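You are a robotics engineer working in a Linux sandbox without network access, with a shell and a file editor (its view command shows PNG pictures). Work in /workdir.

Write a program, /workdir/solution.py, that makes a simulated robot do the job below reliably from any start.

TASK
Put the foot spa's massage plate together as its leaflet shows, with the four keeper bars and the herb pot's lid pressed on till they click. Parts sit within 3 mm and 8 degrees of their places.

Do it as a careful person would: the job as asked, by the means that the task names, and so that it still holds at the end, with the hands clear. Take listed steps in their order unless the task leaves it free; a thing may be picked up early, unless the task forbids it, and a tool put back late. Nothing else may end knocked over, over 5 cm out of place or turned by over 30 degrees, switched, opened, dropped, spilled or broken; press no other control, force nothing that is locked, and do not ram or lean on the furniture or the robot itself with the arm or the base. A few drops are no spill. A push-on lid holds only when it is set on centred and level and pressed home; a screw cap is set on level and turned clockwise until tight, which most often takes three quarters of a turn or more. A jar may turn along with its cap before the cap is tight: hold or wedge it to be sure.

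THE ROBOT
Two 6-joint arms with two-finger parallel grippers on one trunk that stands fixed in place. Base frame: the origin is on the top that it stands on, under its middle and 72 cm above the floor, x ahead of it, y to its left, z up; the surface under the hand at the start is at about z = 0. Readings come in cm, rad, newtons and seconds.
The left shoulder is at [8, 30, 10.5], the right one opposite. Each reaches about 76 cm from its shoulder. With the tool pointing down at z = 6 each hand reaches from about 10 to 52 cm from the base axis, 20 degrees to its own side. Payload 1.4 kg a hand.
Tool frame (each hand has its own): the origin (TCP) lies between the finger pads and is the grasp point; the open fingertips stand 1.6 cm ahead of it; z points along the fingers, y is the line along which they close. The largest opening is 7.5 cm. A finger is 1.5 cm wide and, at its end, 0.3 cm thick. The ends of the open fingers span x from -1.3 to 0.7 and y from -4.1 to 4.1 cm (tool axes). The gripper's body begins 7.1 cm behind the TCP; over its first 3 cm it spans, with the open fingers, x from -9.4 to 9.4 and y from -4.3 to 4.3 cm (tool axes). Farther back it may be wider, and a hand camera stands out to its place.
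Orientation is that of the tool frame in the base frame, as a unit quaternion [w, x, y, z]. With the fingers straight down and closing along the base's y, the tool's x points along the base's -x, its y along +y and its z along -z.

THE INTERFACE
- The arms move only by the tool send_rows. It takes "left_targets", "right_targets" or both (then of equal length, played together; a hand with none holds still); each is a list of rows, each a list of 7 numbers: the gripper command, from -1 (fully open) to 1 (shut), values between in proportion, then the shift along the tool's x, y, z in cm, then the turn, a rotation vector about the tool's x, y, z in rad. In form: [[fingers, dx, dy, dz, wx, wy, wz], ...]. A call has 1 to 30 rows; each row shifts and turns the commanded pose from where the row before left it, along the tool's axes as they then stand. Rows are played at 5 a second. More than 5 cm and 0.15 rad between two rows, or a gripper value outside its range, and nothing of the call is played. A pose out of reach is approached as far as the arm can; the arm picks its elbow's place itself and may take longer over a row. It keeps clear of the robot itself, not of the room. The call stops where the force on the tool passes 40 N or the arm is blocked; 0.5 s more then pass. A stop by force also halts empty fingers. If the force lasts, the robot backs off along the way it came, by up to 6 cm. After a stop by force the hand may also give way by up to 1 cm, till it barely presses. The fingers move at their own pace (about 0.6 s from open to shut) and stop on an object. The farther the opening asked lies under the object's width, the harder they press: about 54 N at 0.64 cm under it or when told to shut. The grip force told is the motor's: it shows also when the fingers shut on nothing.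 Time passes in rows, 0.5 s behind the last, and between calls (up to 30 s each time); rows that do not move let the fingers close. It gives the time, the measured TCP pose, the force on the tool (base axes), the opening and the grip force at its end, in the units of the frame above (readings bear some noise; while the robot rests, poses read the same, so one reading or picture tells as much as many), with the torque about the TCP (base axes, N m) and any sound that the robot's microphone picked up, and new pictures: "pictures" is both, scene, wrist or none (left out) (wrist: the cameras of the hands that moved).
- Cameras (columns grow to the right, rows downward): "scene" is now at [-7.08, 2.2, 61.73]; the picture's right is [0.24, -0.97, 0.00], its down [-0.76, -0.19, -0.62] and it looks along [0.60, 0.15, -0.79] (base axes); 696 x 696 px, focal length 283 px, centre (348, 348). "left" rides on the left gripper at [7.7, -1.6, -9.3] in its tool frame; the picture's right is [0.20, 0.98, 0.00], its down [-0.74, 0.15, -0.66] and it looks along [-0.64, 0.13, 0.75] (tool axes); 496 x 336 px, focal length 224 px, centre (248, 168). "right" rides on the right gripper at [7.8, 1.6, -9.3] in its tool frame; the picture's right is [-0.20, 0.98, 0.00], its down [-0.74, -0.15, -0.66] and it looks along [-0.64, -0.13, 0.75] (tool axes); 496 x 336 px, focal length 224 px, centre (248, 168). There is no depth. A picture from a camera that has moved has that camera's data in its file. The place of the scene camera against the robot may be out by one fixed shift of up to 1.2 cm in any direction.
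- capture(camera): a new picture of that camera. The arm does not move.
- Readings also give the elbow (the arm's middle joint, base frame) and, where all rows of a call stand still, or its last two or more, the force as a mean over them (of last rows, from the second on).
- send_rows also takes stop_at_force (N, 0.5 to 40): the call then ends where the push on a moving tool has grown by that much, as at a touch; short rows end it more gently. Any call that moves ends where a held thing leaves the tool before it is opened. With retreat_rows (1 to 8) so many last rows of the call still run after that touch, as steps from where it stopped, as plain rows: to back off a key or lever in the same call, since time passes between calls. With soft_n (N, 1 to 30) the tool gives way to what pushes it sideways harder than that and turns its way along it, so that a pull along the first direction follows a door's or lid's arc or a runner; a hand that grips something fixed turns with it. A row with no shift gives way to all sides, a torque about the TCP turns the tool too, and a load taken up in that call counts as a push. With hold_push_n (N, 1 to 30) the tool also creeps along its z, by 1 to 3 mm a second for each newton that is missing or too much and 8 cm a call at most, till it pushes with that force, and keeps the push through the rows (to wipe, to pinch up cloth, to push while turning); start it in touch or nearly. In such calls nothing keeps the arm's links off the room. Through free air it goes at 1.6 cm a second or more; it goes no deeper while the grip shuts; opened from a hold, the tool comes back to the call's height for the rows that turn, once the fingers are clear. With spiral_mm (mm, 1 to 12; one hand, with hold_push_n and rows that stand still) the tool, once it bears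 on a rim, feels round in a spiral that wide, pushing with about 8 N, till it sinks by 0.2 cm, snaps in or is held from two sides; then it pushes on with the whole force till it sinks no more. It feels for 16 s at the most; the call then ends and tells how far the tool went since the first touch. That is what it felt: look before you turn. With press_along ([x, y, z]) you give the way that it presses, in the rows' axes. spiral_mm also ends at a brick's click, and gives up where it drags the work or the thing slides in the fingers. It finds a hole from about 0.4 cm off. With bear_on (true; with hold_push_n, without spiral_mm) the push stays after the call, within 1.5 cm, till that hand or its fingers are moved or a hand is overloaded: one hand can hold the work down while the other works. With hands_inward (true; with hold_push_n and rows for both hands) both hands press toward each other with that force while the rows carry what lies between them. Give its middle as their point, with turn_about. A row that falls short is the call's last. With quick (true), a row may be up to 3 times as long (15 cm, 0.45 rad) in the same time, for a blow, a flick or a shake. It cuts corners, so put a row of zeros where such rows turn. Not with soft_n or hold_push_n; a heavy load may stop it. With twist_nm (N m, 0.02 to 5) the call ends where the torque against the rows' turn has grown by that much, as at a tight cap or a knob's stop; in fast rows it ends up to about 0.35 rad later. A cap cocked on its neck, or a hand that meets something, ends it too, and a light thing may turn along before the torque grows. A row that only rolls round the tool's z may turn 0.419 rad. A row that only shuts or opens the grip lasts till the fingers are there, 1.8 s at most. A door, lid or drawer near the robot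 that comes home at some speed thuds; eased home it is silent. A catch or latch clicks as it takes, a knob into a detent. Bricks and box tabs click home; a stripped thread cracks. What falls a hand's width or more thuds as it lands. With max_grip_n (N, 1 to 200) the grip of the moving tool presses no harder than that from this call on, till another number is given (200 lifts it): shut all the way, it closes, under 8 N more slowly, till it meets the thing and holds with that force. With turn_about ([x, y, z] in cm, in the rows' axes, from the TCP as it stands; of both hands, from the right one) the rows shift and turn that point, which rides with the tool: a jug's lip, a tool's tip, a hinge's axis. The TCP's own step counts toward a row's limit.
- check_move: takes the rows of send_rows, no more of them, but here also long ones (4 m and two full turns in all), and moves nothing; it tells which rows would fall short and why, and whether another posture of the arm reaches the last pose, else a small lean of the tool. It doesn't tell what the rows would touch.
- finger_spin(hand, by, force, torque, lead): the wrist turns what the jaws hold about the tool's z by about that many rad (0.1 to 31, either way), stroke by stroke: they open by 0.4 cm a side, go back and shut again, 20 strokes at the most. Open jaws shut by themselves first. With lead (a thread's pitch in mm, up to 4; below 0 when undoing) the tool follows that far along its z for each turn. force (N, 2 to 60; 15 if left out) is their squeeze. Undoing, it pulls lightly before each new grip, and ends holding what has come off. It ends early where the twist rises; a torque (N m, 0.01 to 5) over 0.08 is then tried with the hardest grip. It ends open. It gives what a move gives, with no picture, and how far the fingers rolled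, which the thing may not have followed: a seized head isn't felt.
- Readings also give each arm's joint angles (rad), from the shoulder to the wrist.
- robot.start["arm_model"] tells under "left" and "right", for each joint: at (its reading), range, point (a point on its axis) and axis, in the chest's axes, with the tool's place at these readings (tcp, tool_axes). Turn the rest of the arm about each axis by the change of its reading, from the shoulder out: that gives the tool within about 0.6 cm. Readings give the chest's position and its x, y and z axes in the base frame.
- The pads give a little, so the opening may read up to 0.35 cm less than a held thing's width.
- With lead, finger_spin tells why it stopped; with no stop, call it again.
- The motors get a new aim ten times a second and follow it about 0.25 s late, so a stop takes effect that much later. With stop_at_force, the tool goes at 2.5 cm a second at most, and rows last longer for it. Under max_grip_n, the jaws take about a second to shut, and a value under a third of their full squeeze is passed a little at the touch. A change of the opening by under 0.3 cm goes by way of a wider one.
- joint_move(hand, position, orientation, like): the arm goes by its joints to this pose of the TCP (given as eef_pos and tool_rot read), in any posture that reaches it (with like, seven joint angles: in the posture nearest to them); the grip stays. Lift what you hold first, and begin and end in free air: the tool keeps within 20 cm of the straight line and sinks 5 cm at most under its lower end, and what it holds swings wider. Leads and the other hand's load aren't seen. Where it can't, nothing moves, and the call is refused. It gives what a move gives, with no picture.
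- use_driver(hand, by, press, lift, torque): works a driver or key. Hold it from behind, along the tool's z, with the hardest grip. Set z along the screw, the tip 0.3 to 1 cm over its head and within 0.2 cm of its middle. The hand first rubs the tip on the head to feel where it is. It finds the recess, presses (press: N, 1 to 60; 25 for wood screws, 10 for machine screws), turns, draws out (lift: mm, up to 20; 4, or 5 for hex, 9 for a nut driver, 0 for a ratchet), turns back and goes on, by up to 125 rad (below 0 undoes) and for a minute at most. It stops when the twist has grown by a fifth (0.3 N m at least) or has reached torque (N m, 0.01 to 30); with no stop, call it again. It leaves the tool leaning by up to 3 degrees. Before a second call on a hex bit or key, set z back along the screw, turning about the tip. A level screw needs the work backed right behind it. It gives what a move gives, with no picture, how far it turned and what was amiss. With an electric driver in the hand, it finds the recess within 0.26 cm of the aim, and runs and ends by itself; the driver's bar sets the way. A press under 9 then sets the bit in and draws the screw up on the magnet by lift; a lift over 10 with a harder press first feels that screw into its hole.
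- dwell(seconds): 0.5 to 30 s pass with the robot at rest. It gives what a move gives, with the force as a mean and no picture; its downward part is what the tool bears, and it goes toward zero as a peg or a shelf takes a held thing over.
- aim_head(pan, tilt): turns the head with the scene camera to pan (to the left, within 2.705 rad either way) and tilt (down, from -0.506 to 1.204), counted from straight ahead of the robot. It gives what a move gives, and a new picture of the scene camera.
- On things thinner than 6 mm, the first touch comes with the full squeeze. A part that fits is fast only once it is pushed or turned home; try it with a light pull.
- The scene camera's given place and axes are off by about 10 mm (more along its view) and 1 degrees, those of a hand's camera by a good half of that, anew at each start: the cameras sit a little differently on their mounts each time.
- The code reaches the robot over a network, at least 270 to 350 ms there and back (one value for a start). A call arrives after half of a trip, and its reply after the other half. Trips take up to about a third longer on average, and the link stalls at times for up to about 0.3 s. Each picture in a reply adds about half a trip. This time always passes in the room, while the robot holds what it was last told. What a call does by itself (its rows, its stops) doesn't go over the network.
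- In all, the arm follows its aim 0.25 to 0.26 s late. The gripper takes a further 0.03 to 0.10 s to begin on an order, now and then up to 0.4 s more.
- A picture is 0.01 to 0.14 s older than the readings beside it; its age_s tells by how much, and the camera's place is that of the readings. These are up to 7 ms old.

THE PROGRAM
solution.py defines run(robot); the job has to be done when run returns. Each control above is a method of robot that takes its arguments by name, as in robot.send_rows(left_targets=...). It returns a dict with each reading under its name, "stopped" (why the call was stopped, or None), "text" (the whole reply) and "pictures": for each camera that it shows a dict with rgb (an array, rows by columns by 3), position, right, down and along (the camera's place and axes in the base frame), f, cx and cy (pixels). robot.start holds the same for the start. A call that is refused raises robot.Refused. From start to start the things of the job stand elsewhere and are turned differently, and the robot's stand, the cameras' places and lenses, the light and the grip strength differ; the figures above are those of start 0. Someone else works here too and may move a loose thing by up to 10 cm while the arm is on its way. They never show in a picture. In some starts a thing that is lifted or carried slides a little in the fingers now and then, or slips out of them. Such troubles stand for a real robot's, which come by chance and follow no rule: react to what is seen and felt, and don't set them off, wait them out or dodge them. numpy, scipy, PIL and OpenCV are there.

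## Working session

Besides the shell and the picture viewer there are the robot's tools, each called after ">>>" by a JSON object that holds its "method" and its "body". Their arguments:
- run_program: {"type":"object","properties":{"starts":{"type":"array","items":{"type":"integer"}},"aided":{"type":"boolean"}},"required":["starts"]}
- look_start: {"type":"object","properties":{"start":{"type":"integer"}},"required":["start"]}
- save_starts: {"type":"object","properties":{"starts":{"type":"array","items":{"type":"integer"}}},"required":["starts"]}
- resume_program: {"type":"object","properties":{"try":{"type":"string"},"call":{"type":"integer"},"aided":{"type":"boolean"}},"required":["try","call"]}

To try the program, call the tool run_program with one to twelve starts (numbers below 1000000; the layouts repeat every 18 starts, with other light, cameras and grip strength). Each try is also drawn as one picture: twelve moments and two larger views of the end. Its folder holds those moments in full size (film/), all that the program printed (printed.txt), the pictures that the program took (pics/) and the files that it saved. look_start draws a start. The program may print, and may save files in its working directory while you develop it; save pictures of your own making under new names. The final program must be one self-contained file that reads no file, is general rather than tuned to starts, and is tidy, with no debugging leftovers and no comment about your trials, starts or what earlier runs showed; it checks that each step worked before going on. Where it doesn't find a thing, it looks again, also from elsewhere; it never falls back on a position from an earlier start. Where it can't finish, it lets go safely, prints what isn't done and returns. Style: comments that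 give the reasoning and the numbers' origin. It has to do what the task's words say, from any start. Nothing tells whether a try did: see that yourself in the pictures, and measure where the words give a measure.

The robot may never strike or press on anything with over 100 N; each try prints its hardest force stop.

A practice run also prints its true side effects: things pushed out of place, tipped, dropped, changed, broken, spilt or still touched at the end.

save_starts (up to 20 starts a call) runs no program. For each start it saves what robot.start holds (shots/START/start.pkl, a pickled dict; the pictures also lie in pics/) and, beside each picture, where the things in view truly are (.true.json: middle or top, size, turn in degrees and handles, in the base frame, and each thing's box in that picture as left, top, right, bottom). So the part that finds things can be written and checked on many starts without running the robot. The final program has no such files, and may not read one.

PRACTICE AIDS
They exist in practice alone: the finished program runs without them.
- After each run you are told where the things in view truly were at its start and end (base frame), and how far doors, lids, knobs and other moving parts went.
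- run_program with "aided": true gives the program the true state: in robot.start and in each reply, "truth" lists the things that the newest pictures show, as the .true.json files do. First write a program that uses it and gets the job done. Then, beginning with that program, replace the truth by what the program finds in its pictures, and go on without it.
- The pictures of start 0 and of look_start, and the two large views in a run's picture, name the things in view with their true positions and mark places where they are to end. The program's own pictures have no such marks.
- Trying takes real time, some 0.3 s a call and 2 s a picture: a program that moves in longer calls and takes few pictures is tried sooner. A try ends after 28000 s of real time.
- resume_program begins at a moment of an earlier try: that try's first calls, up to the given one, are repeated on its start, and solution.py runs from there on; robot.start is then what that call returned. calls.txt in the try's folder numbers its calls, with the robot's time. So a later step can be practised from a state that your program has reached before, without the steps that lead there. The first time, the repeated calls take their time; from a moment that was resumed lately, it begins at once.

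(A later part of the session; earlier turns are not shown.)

```bash
cd /workdir; cut -c1-260 runs/010_start5/notes.txt
```

```text
mounts [np.float64(0.9523809523809523), np.float64(0.9750768509380979)]
  [4 t9.6] every row is in reach: 
{'stopped': None, 'text': 'every row is in reach', 'every row is in reach': '', 'truth': [{'name': 'ribbed brown roller', 'centre': [46.4, 18.5, 2.6], 'size': [7.8, 3.0, 3.0], 'yaw': -90.0, 'tilt': 11, 'foot_top_z': [0.8, 4.4]}, {'name': 'ribbed brown roller',
== brown roller (-5, -8, 2.2199999999999998) from [ 34.6 -26.7   2.6] t=9.6 cpu=1
  6 fix r 0.85/776 (-3.8 15.6 6.1 | 5.3 1.1 -1.7)
  8 fix r 0.87/510 (-1.3 1.5 -1.8 | 0.5 0.4 0.1)
  10 fix r 0.91/550 (0.2 -0.6 1.1 | -0.0 -0.3 -0.0)
  12 fix r 0.90/280 (-1.9 -1.3 -2.6 | -0.3 0.2 -0.4)
  12 sight r 0.98/52 (-1.3 2.0 -1.2 | 0.2 0.0 0.8)
  14 fix r 0.00/0 (0.0 0.0 0.0 | 0.0 0.0 0.0)
  14 sight r 0.92/53 (-2.1 -1.2 -0.2 | -0.3 -0.0 -1.0)
  16 fix r 0.89/229 (-1.0 1.2 -0.7 | -0.2 0.1 0.1)
  16 sight r 0.90/52 (2.2 1.5 0.3 | 0.1 -0.0 0.9)
  settled in 2 (-0.1 -0.6 -0.7 | 0.3 -0.1 -0.7)
  at grip (0.7 0.2 1.3 | 0.2 -0.0 -0.4) [-0.4  0.3  1.3]
  24 fix r 0.00/0 (0.0 0.0 0.0 | 0.0 0.0 0.0)
  24 hand r 0.70/64 (-0.8 -0.2 -1.0 | 0.0 -0.1 -0.2)
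  [26 t82.1] stopped: stopped in row 3 (right hand): the held thing left the tool; the commanded pose is now the measured one
  width 0.01
  28 fix r 0.86/557 (-0.8 0.5 0.0 | -0.0 0.2 0.2)
  TROUBLE the brown roller is lost
== brown roller (-5, 8, 2.2199999999999998) from [46.6 18.3  2.6] t=93.8 cpu=5
  34 fix l 0.82/668 (1.9 -3.0 4.2 | -1.5 0.8 5.9)
  36 fix l 0.81/515 (0.2 0.2 -0.5 | 0.1 0.2 -0.2)
  38 fix l 0.89/430 (-2.1 -3.5 1.9 | -0.7 -0.6 -0.4)
  41 fix l 0.00/0 (0.0 0.0 0.0 | 0.0 0.0 0.0)
  41 sight l 0.91/57 (-2.9 3.0 -1.0 | 0.1 0.0 0.4)
  43 fix l 0.82/178 (-3.6 -0.2 -1.7 | 0.1 0.3 -0.5)
  43 sight l 0.87/53 (1.8 -1.2 -0.1 | -0.3 0.0 -1.1)
  settled in 4 (-0.8 0.2 -1.0 | -0.1 -0.1 -0.1)
  at grip (0.1 -0.8 2.0 | -0.2 -0.6 -0.1) [-0.1 -0.1  1. ]
  52 fix l 0.67/99 (1.1 0.7 -0.1 | -0.2 -0.0 0.2)
  52 hand l 0.76/66 (0.9 -0.0 0.4 | 0.0 0.4 0.1)
  width 2.89
  56 fix l 0.85/467 (0.9 1.8 0.6 | 0.3 0.2 0.3)
  56 hand l 0.86/66 (0.4 -0.2 -0.7 | -0.0 1.1 -0.5)
  miss (-2.3 5.6 -16.5 | -0.4 -0.0 -0.3)
  settled in 2 (0.2 0.3 -0.5 | -0.1 -0.1 -0.2)
  61 fix l 0.85/420 (-1.0 -1.1 -0.2 | 0.0 0.1 -0.3)
  61 hand l 0.86/66 (0.1 -0.0 -0.0 | 0.0 0.2 0.1)
  miss (-0.7 -1.3 0.3 | -0.1 -0.0 -0.1)
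  settled in 2 (0.2 -0.0 -0.6 | -0.0 -0.0 -0.2)
  down: 0.3:0.42/0N 0.1:0.19/1N -0.1:0.07/0N -0.3:-0.04/4N  (-0.2 -0.0 -0.4 | -0.1 -0.2 -0.2)
  72 fix l 0.86/665 (-0.8 -0.5 0.1 | 0.0 -0.1 0.1)
  72 check l 0.98/43 (1.2 -0.1 -0.9 | -0.7 -0.0 -1.3)
  TRUTH [0.1  0.1  0.18] -90.0 11
== orange roller (0, 8, 2.2199999999999998) from [34.6 18.3  2.6] t=198.3 cpu=10
  74 fix l 0.81/344 (0.7 -0.8 -1.2 | -0.1 0.0 0.2)
  74 sight l 0.92/83 (-1.7 2.3 -0.5 | -0.3 0.0 -1.1)
  settled in 0 (0.7 -0.6 -0.4 | 0.2 0.5 1.0)
  at grip (-0.5 -0.6 1.3 | 0.1 0.1 0.1) [ 0.5 -0.1  0.8]
  79 fix l 0.64/78 (-0.4 0.1 0.1 | -0.2 0.2 0.1)
  79 hand l 0.80/81 (-0.4 -0.1 1.1 | -0.0 0.7 -0.2)
  width 2.87
  83 fix l 0.85/376 (0.1 0.1 -0.7 | 0.1 -0.1 0.1)
  83 hand l 0.93/81 (-0.9 0.0 1.1 | -0.1 -0.4 -0.4)
  miss (-4.6 2.7 -18.1 | 1.2 -0.0 -0.1)
  settled in 4 (-0.8 0.7 -0.9 | 0.2 0.2 -0.0)
  90 fix l 0.86/356 (-0.3 -0.4 0.8 | -0.1 -0.0 -0.2)
  90 hand l 0.86/81 (-0.2 0.1 0.5 | -0.0 -0.3 -0.1)
  miss (0.8 -0.8 2.0 | 0.1 -0.0 -0.2)
  settled in 3 (0.2 -0.1 -1.1 | 0.1 0.2 0.2)
  down: 0.3:0.29/1N 0.1:0.08/0N -0.1:-0.09/0N -0.3:-0.21/7N  (-0.2 0.0 -2.1 | 0.1 -0.1 0.1)
  102 fix l 0.82/674 (-0.2 0.3 -0.3 | -0.0 0.0 -0.0)
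  102 check l 0.94/81 (-0.6 -0.1 -1.0 | -1.7 -0.0 -1.1)
  TRUTH [0.   0.1  0.18] -90.0 11
== orange roller (0, -8, 2.2199999999999998) from [ 46.6 -26.7   2.6] t=258.1 cpu=12
  105 fix r 0.83/193 (-0.7 -0.9 -0.3 | -0.1 -0.1 0.1)
  105 sight r 0.90/83 (-1.5 0.9 1.3 | 0.4 0.0 0.6)
  settled in 0 (0.5 0.6 -0.6 | 0.1 -0.3 -0.4)
  at grip (0.6 -0.8 2.0 | 0.1 0.1 0.1) [-0.4  1.1  0.7]
  110 fix r 0.81/147 (0.7 -1.0 -0.1 | -0.2 -0.0 -0.3)
  110 hand r 0.75/80 (0.8 -0.2 1.0 | -0.0 1.9 0.0)
  width 2.84
  114 fix r 0.87/441 (-0.5 -0.9 -0.1 | -0.0 0.3 -0.2)
  114 hand r 0.84/78 (-1.2 -0.2 1.3 | -0.0 -0.3 -0.5)
  miss (-3.9 -1.9 -17.9 | -0.2 0.0 -1.4)
  settled in 4 (-0.5 0.4 -1.6 | -0.0 -0.1 0.0)
  121 fix r 0.85/391 (0.1 0.6 0.8 | -0.0 -0.4 0.2)
  121 hand r 0.88/79 (-0.5 -0.1 0.9 | 0.0 -0.5 -0.0)
  miss (0.5 -0.2 3.3 | -0.5 -0.0 0.1)
  settled in 4 (1.7 -0.5 2.4 | 0.1 -0.2 -0.2)
  down: 0.3:0.43/-1N 0.1:0.27/-1N -0.1:0.08/0N -0.3:-0.11/-0N  (0.8 0.2 -1.1 | 0.1 -0.2 -0.0)
  134 fix r 0.84/617 (-0.2 -0.7 -0.2 | -0.1 0.2 -0.0)
  134 check r 0.84/81 (0.0 0.0 -0.5 | 1.8 0.0 -0.8)
  TRUTH [ 0.   -0.1   0.18] -90.0 11
== teal roller (5, -8, 2.2199999999999998) from [ 40.6 -26.7   2.6] t=331.7 cpu=14
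  136 fix r 0.89/189 (0.1 0.1 0.0 | 0.0 0.1 0.1)
  136 sight r 0.98/82 (-1.6 2.1 -2.2 | -0.3 -0.0 1.0)
  138 fix r 0.00/0 (0.0 0.0 0.0 | 0.0 0.0 0.0)
  138 sight r 1.00/85 (-0.7 -0.9 1.6 | 1.0 0.0 -1.1)
  140 fix r 0.87/196 (-1.5 1.8 -0.4 | 0.0 0.2 0.3)
  140 sight r 1.00/79 (0.9 1.1 -1.8 | -1.2 -0.0 0.7)
  settled in 2 (-0.2 0.1 -0.1 | 0.1 -0.2 -0.1)
  at grip (0.3 -0.1 2.6 | 0.1 -0.2 -0.3) [-0.2  0.2  1.3]
  148 fix r 0.91/11 (-0.3 -0.1 0.4 | 0.1 0.0 0.0)
  148 hand r 0.76/77 (-2.0 -0.4 -0.0 | 0.0 0.3 0.0)
  width 2.9
  152 fix r 0.86/462 (-0.4 0.4 -0.1 | -0.1 -0.2 0.1)
  152 hand r 0.94/76 (-0.4 -0.1 0.8 | -0.0 -0.6 1.1)
  miss (-1.0 -0.9 -16.4 | -1.4 -0.0 1.6)
  settled in 3 (-0.1 0.2 -0.7 | -0.2 -0.0 0.4)
  158 fix r 0.86/436 (0.5 -0.2 -0.1 | -0.1 -0.1 -0.1)
  158 hand r 0.97/77 (-0.1 -0.0 0.3 | 0.0 -0.1 -0.2)
  miss (0.5 -0.4 1.1 | 0.1 -0.0 -0.6)
  settled in 1 (0.1 -0.3 0.4 | -0.2 0.1 0.5)
  down: 0.3:0.24/0N 0.1:0.03/1N -0.1:-0.07/0N -0.3:-0.26/3N  (1.1 -0.5 -2.6 | 0.2 -0.4 -0.4)
  168 fix r 0.82/547 (-0.5 0.5 1.0 | 0.2 -0.0 0.1)
  168 check r 0.88/81 (0.7 -0.2 -1.1 | -0.5 -0.0 -0.1)
  TRUTH [ 0.   -0.1   0.18] 91.0 11
== teal roller (5, 8, 2.2199999999999998) from [40.6 18.3  2.6] t=417.2 cpu=17
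  171 fix l 0.83/385 (0.3 -0.8 -0.5 | -0.1 0.1 -0.0)
  171 sight l 1.00/78 (-2.0 1.7 -2.8 | 0.5 -0.0 -0.4)
  settled in 3 (0.2 0.6 -0.1 | 0.1 0.1 -0.3)
  at grip (-0.2 -1.3 1.2 | -0.2 -0.6 -0.5) [ 0.2 -0.1  0.9]
  179 fix l 1.00/28 (0.0 -0.5 -0.2 | -0.1 0.0 -0.0)
  179 hand l 0.75/80 (-0.9 0.0 -0.6 | 0.1 -1.4 0.7)
  width 2.87
  183 fix l 0.83/295 (0.8 0.9 -0.1 | 0.2 -0.2 0.3)
  183 hand l 0.90/81 (0.7 -0.1 -0.4 | -0.1 1.3 -0.5)
  miss (-3.8 3.1 -18.5 | -0.2 -0.0 -0.4)
  settled in 3 (-0.1 -0.1 -0.9 | -0.1 0.1 -0.2)
  189 fix l 0.84/305 (-0.9 -1.1 1.1 | -0.2 0.1 -0.2)
  189 hand l 0.91/80 (0.2 -0.0 -0.2 | -0.0 0.4 -0.4)
  miss (-0.3 -1.2 1.3 | -0.4 -0.0 -0.5)
  settled in 2 (-0.4 -0.1 0.4 | 0.1 -0.1 -0.0)
  down: 0.3:0.31/-1N 0.1:0.14/0N -0.1:0.10/0N -0.3:-0.05/2N  (-0.2 -0.2 -0.5 | -0.1 -0.3 -0.2)
  200 fix l 0.81/420 (-0.4 -0.7 0.2 | -0.1 -0.0 -0.1)
  200 check l 0.99/75 (1.1 0.3 -0.7 | 1.1 0.0 -0.7)
  TRUTH [0.1  0.1  0.18] -90.0 5
== keeper bar (0, 11.5, 3.45) from [26.7 15.3  1.5] t=488.5 cpu=19
  202 fix l 0.81/217 (0.8 0.8 -0.2 | -0.2 0.1 0.2)
  202 sight l 0.90/92 (-2.3 2.5 -0.3 | 0.1 -0.2 0.0)
  settled in 1 (-0.7 0.1 0.1 | -0.1 0.2 0.1)
  at grip (-0.7 0.5 0.4 | -0.1 0.2 0.1) [ 0.  -0.7  1.5]
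  208 fix l 0.81/128 (-0.9 -1.5 -0.3 | -0.3 -0.0 -0.1)
  208 hand l 0.87/49 (-0.4 -0.1 0.4 | -1.4 0.6 0.2)
  width 1.09
  212 fix l 0.88/265 (0.5 0.5 -0.8 | -0.1 0.2 -0.1)
  212 hand l 0.98/49 (-0.3 0.1 0.9 | -1.3 -0.4 0.2)
  miss (-5.0 3.2 -16.4 | -0.4 0.5 0.3)
  settled in 4 (-0.7 -0.5 -2.8 | -0.1 0.1 0.0)
  219 fix l 0.79/267 (-1.8 -1.7 0.9 | -0.1 0.1 -0.3)
  219 hand l 0.98/50 (-0.0 0.2 0.5 | -0.7 0.2 -0.1)
  miss (-0.6 -0.9 3.9 | -0.7 -0.3 -0.5)
  settled in 4 (-0.3 -1.0 0.7 | -0.1 0.1 -0.3)
  [234 t555.9] heard: snap
  down: 0.3:0.69/7N 0.1:0.64/12N -0.1:0.57/15N -0.3:0.52/17N -0.6:0.43/22N -0.9:0.38/22N -1.2:0.14/26N -1.6:-0.35/26N -2:-0.81/25N -2.5:-1.16/29N  (-3.0 1.3 -11.5 | -0.2 0.1 -1.1)
  [235 t558.7] heard: pop
  [236 t560.4] heard: snap
  239 fix l 0.88/288 (2.0 1.6 0.5 | 0.1 -0.2 0.3)
  239 check l 0.87/100 (0.2 0.0 0.5 | 0.4 -0.5 -0.5)
  TRUTH [ 0.   -0.1   0.15] 89.0 0
== keeper bar (0, 4.5, 3.45) from [21.4  6.7  1.5] t=565.2 cpu=20
  241 fix l 0.70/206 (-1.3 -2.3 -0.6 | -0.3 0.1 -0.2)
  241 sight l 0.79/103 (-2.5 -0.2 -1.3 | 0.4 0.3 0.4)
  settled in 1 (-0.5 -0.7 -0.4 | 0.0 0.3 -0.4)
  at grip (-0.3 0.2 0.0 | -0.3 -0.0 0.1) [0.  0.7 1.5]
  247 fix l 0.74/236 (1.2 1.0 -0.6 | 0.1 0.1 0.1)
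  247 hand l 0.78/51 (2.8 -0.1 -0.2 | 0.3 0.2 -0.6)
  width 1.11
  251 fix l 0.84/285 (0.2 0.1 -1.1 | 0.2 0.1 0.0)
  251 hand l 0.98/51 (-0.1 -0.1 -0.4 | -1.8 -0.5 0.4)
  miss (-4.6 2.2 -17.5 | -1.0 0.5 0.4)
  settled in 4 (1.4 -0.9 2.9 | -0.4 -0.4 0.1)
  258 fix l 0.82/273 (-1.0 -0.9 0.2 | -0.0 0.0 -0.1)
  258 hand l 0.96/51 (-0.0 0.1 0.4 | -0.7 -0.0 -0.0)
  miss (-2.3 0.2 -2.2 | -0.4 0.4 -0.3)
  settled in 2 (0.1 -0.4 0.1 | -0.1 0.0 0.2)
  261 fix l 0.84/269 (-0.1 -0.2 0.6 | -0.1 0.0 -0.1)
  261 hand l 0.96/51 (0.0 0.0 0.2 | -0.1 0.1 0.0)
  miss (-0.1 0.4 0.6 | -0.2 -0.1 -0.3)
  settled in 0 (0.1 -0.4 -0.6 | 0.2 0.1 0.3)
  [266 t621.8] heard: snap
  down: 0.3:0.38/-2N 0.1:0.33/0N -0.1:0.16/0N -0.3:-0.03/3N -0.6:-0.10/9N -0.9:-0.16/13N -1.2:-0.21/16N -1.6:-0.34/21N -2:-0.45/24N -2.5:-0.83/28N  (-2.7 0.9 -8.4 | -0.7 -0.0 -0.2)
  277 fix l 0.85/256 (0.6 0.7 -0.6 | 0.0 0.1 0.1)
  277 check l 0.94/93 (1.8 0.1 0.0 | -0.3 0.1 0.1)
  TRUTH [ 0.   -0.1   0.15] -90.0 0
== keeper bar (0, -4.5, 3.45) from [ 11.9 -11.3   0.6] t=641.0 cpu=24
  281 fix r 0.95/137 (0.4 -1.3 -0.6 | -0.0 -0.2 -0.2)
  281 sight r 0.97/103 (-2.0 2.6 -0.2 | 0.3 -0.3 0.5)
  settled in 1 (0.3 -0.6 0.2 | 0.1 0.3 0.1)
  at grip (0.5 0.2 0.3 | -0.1 -0.3 0.3) [ 1.  -0.5  2.1]
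  287 fix r 0.93/81 (-0.4 0.7 0.2 | 0.1 -0.1 -0.0)
  287 hand r 0.95/30 (-0.3 0.2 0.1 | 0.0 0.1 -0.4)
  width 1.09
  291 fix r 0.83/424 (-1.8 -0.5 -0.2 | 0.0 0.4 -0.0)
  291 hand r 0.82/29 (-0.2 0.2 0.3 | 0.1 -0.1 -0.4)
  miss (-4.0 2.0 -17.3 | 0.3 0.9 -1.2)
  settled in 1 (-0.4 -0.2 0.3 | -0.1 0.2 -0.2)
  295 fix r 0.83/352 (-0.2 0.7 0.2 | 0.1 -0.0 -0.0)
  295 hand r 0.82/30 (-0.3 0.2 0.2 | -0.2 -0.4 -0.2)
  miss (0.1 0.9 0.4 | 0.0 0.1 0.0)
  settled in 2 (0.1 -0.1 -0.1 | -0.1 -0.0 -0.0)
  [301 t697.5] heard: snap
  down: 0.3:0.38/1N 0.1:0.11/0N -0.1:-0.05/5N -0.3:-0.10/7N -0.6:-0.15/12N -0.9:-0.22/18N -1.2:-0.29/21N -1.6:-0.48/24N -2:-0.67/28N -2.5:-0.96/34N  (-2.7 -1.0 -9.6 | 0.5 -0.0 -0.3)
  313 fix r 0.82/338 (-0.3 -0.0 0.7 | 0.0 0.1 0.0)
  313 check r 0.93/97 (-2.1 -0.6 -0.7 | -4.5 -2.4 -0.1)
  TRUTH [ 0.   -0.1   0.15] 90.0 0
== keeper bar (0, -11.5, 3.45) from [ 20.7 -23.7   1.5] t=717.7 cpu=26
  315 fix r 0.86/85 (1.1 -1.2 0.7 | 0.1 0.0 -0.2)
  315 sight r 0.97/103 (-2.4 2.0 -0.4 | -0.0 -0.1 -0.0)
  settled in 1 (0.0 0.0 0.2 | 0.1 0.3 0.1)
  at grip (1.0 1.0 0.3 | 0.1 0.2 0.3) [ 0.7 -0.9  1.3]
  321 fix r 0.79/153 (-1.5 0.6 0.0 | 0.3 0.1 0.0)
  321 hand r 0.96/30 (0.0 0.2 0.2 | 0.0 0.1 -0.1)
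  width 1.09
  325 fix r 0.83/325 (-1.5 0.4 -0.1 | 0.1 0.1 0.1)
  325 hand r 0.81/30 (-0.4 0.3 0.4 | 0.4 -0.4 -0.4)
  miss (-1.8 2.0 -18.0 | 0.4 0.8 -1.0)
  settled in 3 (-0.1 -0.1 -0.0 | 0.0 0.2 0.0)
  331 fix r 0.82/281 (0.9 -0.5 0.5 | 0.1 0.0 -0.1)
  331 hand r 0.83/30 (0.1 0.1 0.1 | 0.3 0.3 -0.2)
  miss (0.7 -0.3 0.3 | 0.4 -0.5 -0.3)
  settled in 4 (-0.8 -0.1 -1.3 | 0.1 0.1 -0.3)
  [342 t778.5] heard: snap
  [346 t785.0] stopped: stopped in row 4 (right hand): the force on the tool passed its limit at 43 N (the readings are from after the stop); the commanded pose is now the measured one
  down: 0.3:0.38/4N 0.1:0.20/2N -0.1:0.03/4N -0.3:-0.03/6N -0.6:-0.11/15N -0.9:-0.20/20N -1.2:-0.34/23N -1.6:-0.55/28N -2:-0.82/30N -2.5:-0.16/15N STOP (-1.2 0.4 -2.6 | 0.7 -1.2 -0.2)
  351 fix r 0.84/297 (-0.4 -0.0 0.5 | 0.1 -0.1 -0.1)
  351 check r 0.92/89 (1.6 -0.6 -0.8 | -3.8 -0.4 -0.5)
  TRUTH [-0.1   0.    0.15] -91.0 0
== herb pot (4, 0, 1.9) from [10.7 -0.3  1.4] t=793.1 cpu=29
  353 fix r 0.84/224 (0.6 -0.4 -1.1 | 0.2 0.2 -0.4)
  353 sight r 0.96/131 (-1.6 1.9 -0.1 | 0.1 -0.3 6.8)
  settled in 2 (0.2 -0.3 0.6 | 0.0 -0.0 0.2)
  at grip (-0.9 -0.3 0.1 | 0.0 0.0 0.5) [-0.9 -1.6 -0.2]
  360 fix r 0.86/140 (-1.3 0.5 -0.4 | 0.1 -0.1 -0.2)
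  360 hand r 0.96/113 (0.7 -0.0 0.6 | 0.1 -0.1 0.0)
  width 3.65
  364 fix r 0.87/181 (-0.0 -0.6 0.1 | -0.3 -0.4 0.0)
  364 hand r 0.84/111 (-0.7 -0.1 0.6 | -0.7 -1.1 -0.0)
  miss (2.9 3.0 -6.2 | 1.8 -0.4 0.0)
  settled in 4 (-0.2 -1.2 -2.7 | 0.0 0.1 0.4)
  371 fix r 0.88/155 (0.2 -1.1 -0.1 | -0.2 -0.3 0.1)
  371 hand r 0.86/113 (0.6 -0.0 -0.6 | 0.4 0.0 0.0)
  miss (0.4 -0.3 2.0 | -0.0 -0.7 -0.0)
  settled in 4 (0.5 -1.1 0.3 | -0.2 -0.2 -0.2)
  down: 0.3:0.27/0N 0.1:0.20/-0N -0.1:-0.03/6N -0.3:-0.08/6N  (0.1 -0.9 -0.8 | -0.1 -0.1 -0.0)
  384 fix r 0.87/195 (-0.3 0.6 -0.9 | -0.3 -0.1 -0.0)
  384 check r 0.89/116 (0.6 1.3 2.5 | 2.0 -1.1 0.0)
  TRUTH [ 0.  -0.1  0.1] 54.0 0
== pumice disc (-4, 0, 2.2) from [41.4 26.3  2.2] t=863.5 cpu=31
  387 fix l 0.00/0 (0.0 0.0 0.0 | 0.0 0.0 0.0)
  387 sight l 0.83/98 (-2.7 1.7 1.5 | 1.8 0.0 -1.1)
  settled in 1 (0.3 -0.4 -0.7 | -0.1 0.3 0.4)
  at grip (-0.2 0.6 0.4 | -0.1 -0.0 0.4) [-0.4 -0.6  1. ]
  393 fix l 0.00/0 (0.0 0.0 0.0 | 0.0 0.0 0.0)
  393 hand l 0.78/70 (-1.2 -0.3 0.1 | 0.4 -0.5 -0.0)
  width 3.93
  398 fix l 0.66/75 (0.7 0.2 0.0 | -0.3 -0.3 0.2)
  398 hand l 0.81/77 (1.2 -0.1 2.0 | 0.1 -3.6 -0.0)
  miss (-3.8 -2.0 -9.8 | 3.7 -1.0 -0.0)
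  settled in 3 (-0.3 0.3 0.2 | -0.0 -0.2 0.1)
  404 fix l 0.72/73 (-1.0 -1.1 -0.1 | -0.2 -0.2 0.0)
  404 hand l 0.81/76 (-0.4 0.1 0.9 | -0.2 0.4 0.0)
  miss (0.2 0.2 0.5 | -0.4 0.4 -0.0)
  settled in 0 (-0.2 -0.2 -0.5 | 0.4 -0.4 0.0)
  down: 0.3:0.68/-2N 0.1:0.32/-1N -0.1:0.24/-2N -0.3:0.06/-0N  (0.7 0.3 0.6 | 0.2 -0.1 0.2)
  413 fix l 0.90/133 (-0.0 0.2 -1.8 | -0.3 -0.0 0.0)
  413 check l 0.86/97 (0.7 -0.1 0.8 | 0.2 0.5 0.0)
  TRUTH [ 0.  -0.1  0.1] 92.0 0
== herb pot lid (4, 0, 3.5999999999999996) from [13.4 14.9  0.8] t=930.1 cpu=34
  418 fix r 0.00/0 (0.0 0.0 0.0 | 0.0 0.0 0.0)
  418 sight r 0.80/142 (-0.1 2.1 -1.0 | -0.1 0.0 29.8)
  [419 t953.2] right hand out of reach, approached as far as the arm can: row 4 (row 4: the arm would meet the robot's body; short by 0.4 cm and 0.0 rad)
  settled in 1 (0.8 -0.1 -0.5 | -0.0 -0.2 -0.1)
  at grip (-0.1 0.5 1.7 | -0.0 -0.0 0.2) [ 0.5 -0.1  1. ]
  424 fix r 0.00/0 (0.0 0.0 0.0 | 0.0 0.0 0.0)
  424 hand r 0.89/117 (-0.1 0.0 -0.2 | -0.3 -0.6 -0.1)
  width 3.83
  428 fix r 0.82/167 (0.4 -0.6 -0.3 | -0.1 -0.3 -0.2)
  428 hand r 0.91/117 (0.3 0.0 -0.2 | -0.0 0.9 0.1)
  miss (-0.6 -5.1 -22.0 | 0.3 0.9 0.0)
  settled in 4 (-0.1 0.9 1.8 | -0.1 -0.2 0.1)
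  435 fix r 0.81/160 (-0.3 -0.3 0.5 | -0.0 0.1 -0.1)
  435 hand r 0.91/118 (0.1 0.0 -0.1 | -0.1 0.3 0.0)
  miss (-0.2 -1.1 -1.6 | 0.3 0.5 -0.0)
  settled in 2 (-0.0 0.4 0.8 | 0.1 0.1 -0.1)
  [443 t1001.0] heard: snap
  down: 0.3:0.33/0N 0.1:0.20/1N -0.1:0.14/3N -0.3:0.06/8N -0.6:-0.12/9N -0.9:-0.17/14N -1.2:-0.24/17N -1.6:-0.32/21N -2:-0.45/24N -2.5:-0.86/26N  (-0.1 -3.8 -8.7 | -1.3 -1.4 0.3)
  453 fix r 0.75/212 (1.8 -0.9 -1.1 | 0.0 -0.1 -0.2)
  453 check r 0.82/141 (-0.0 0.6 0.7 | -0.7 -0.9 -0.3)
  TRUTH [0.  0.  0.1] -15.0 0
end 1027.3 35.721654219
```

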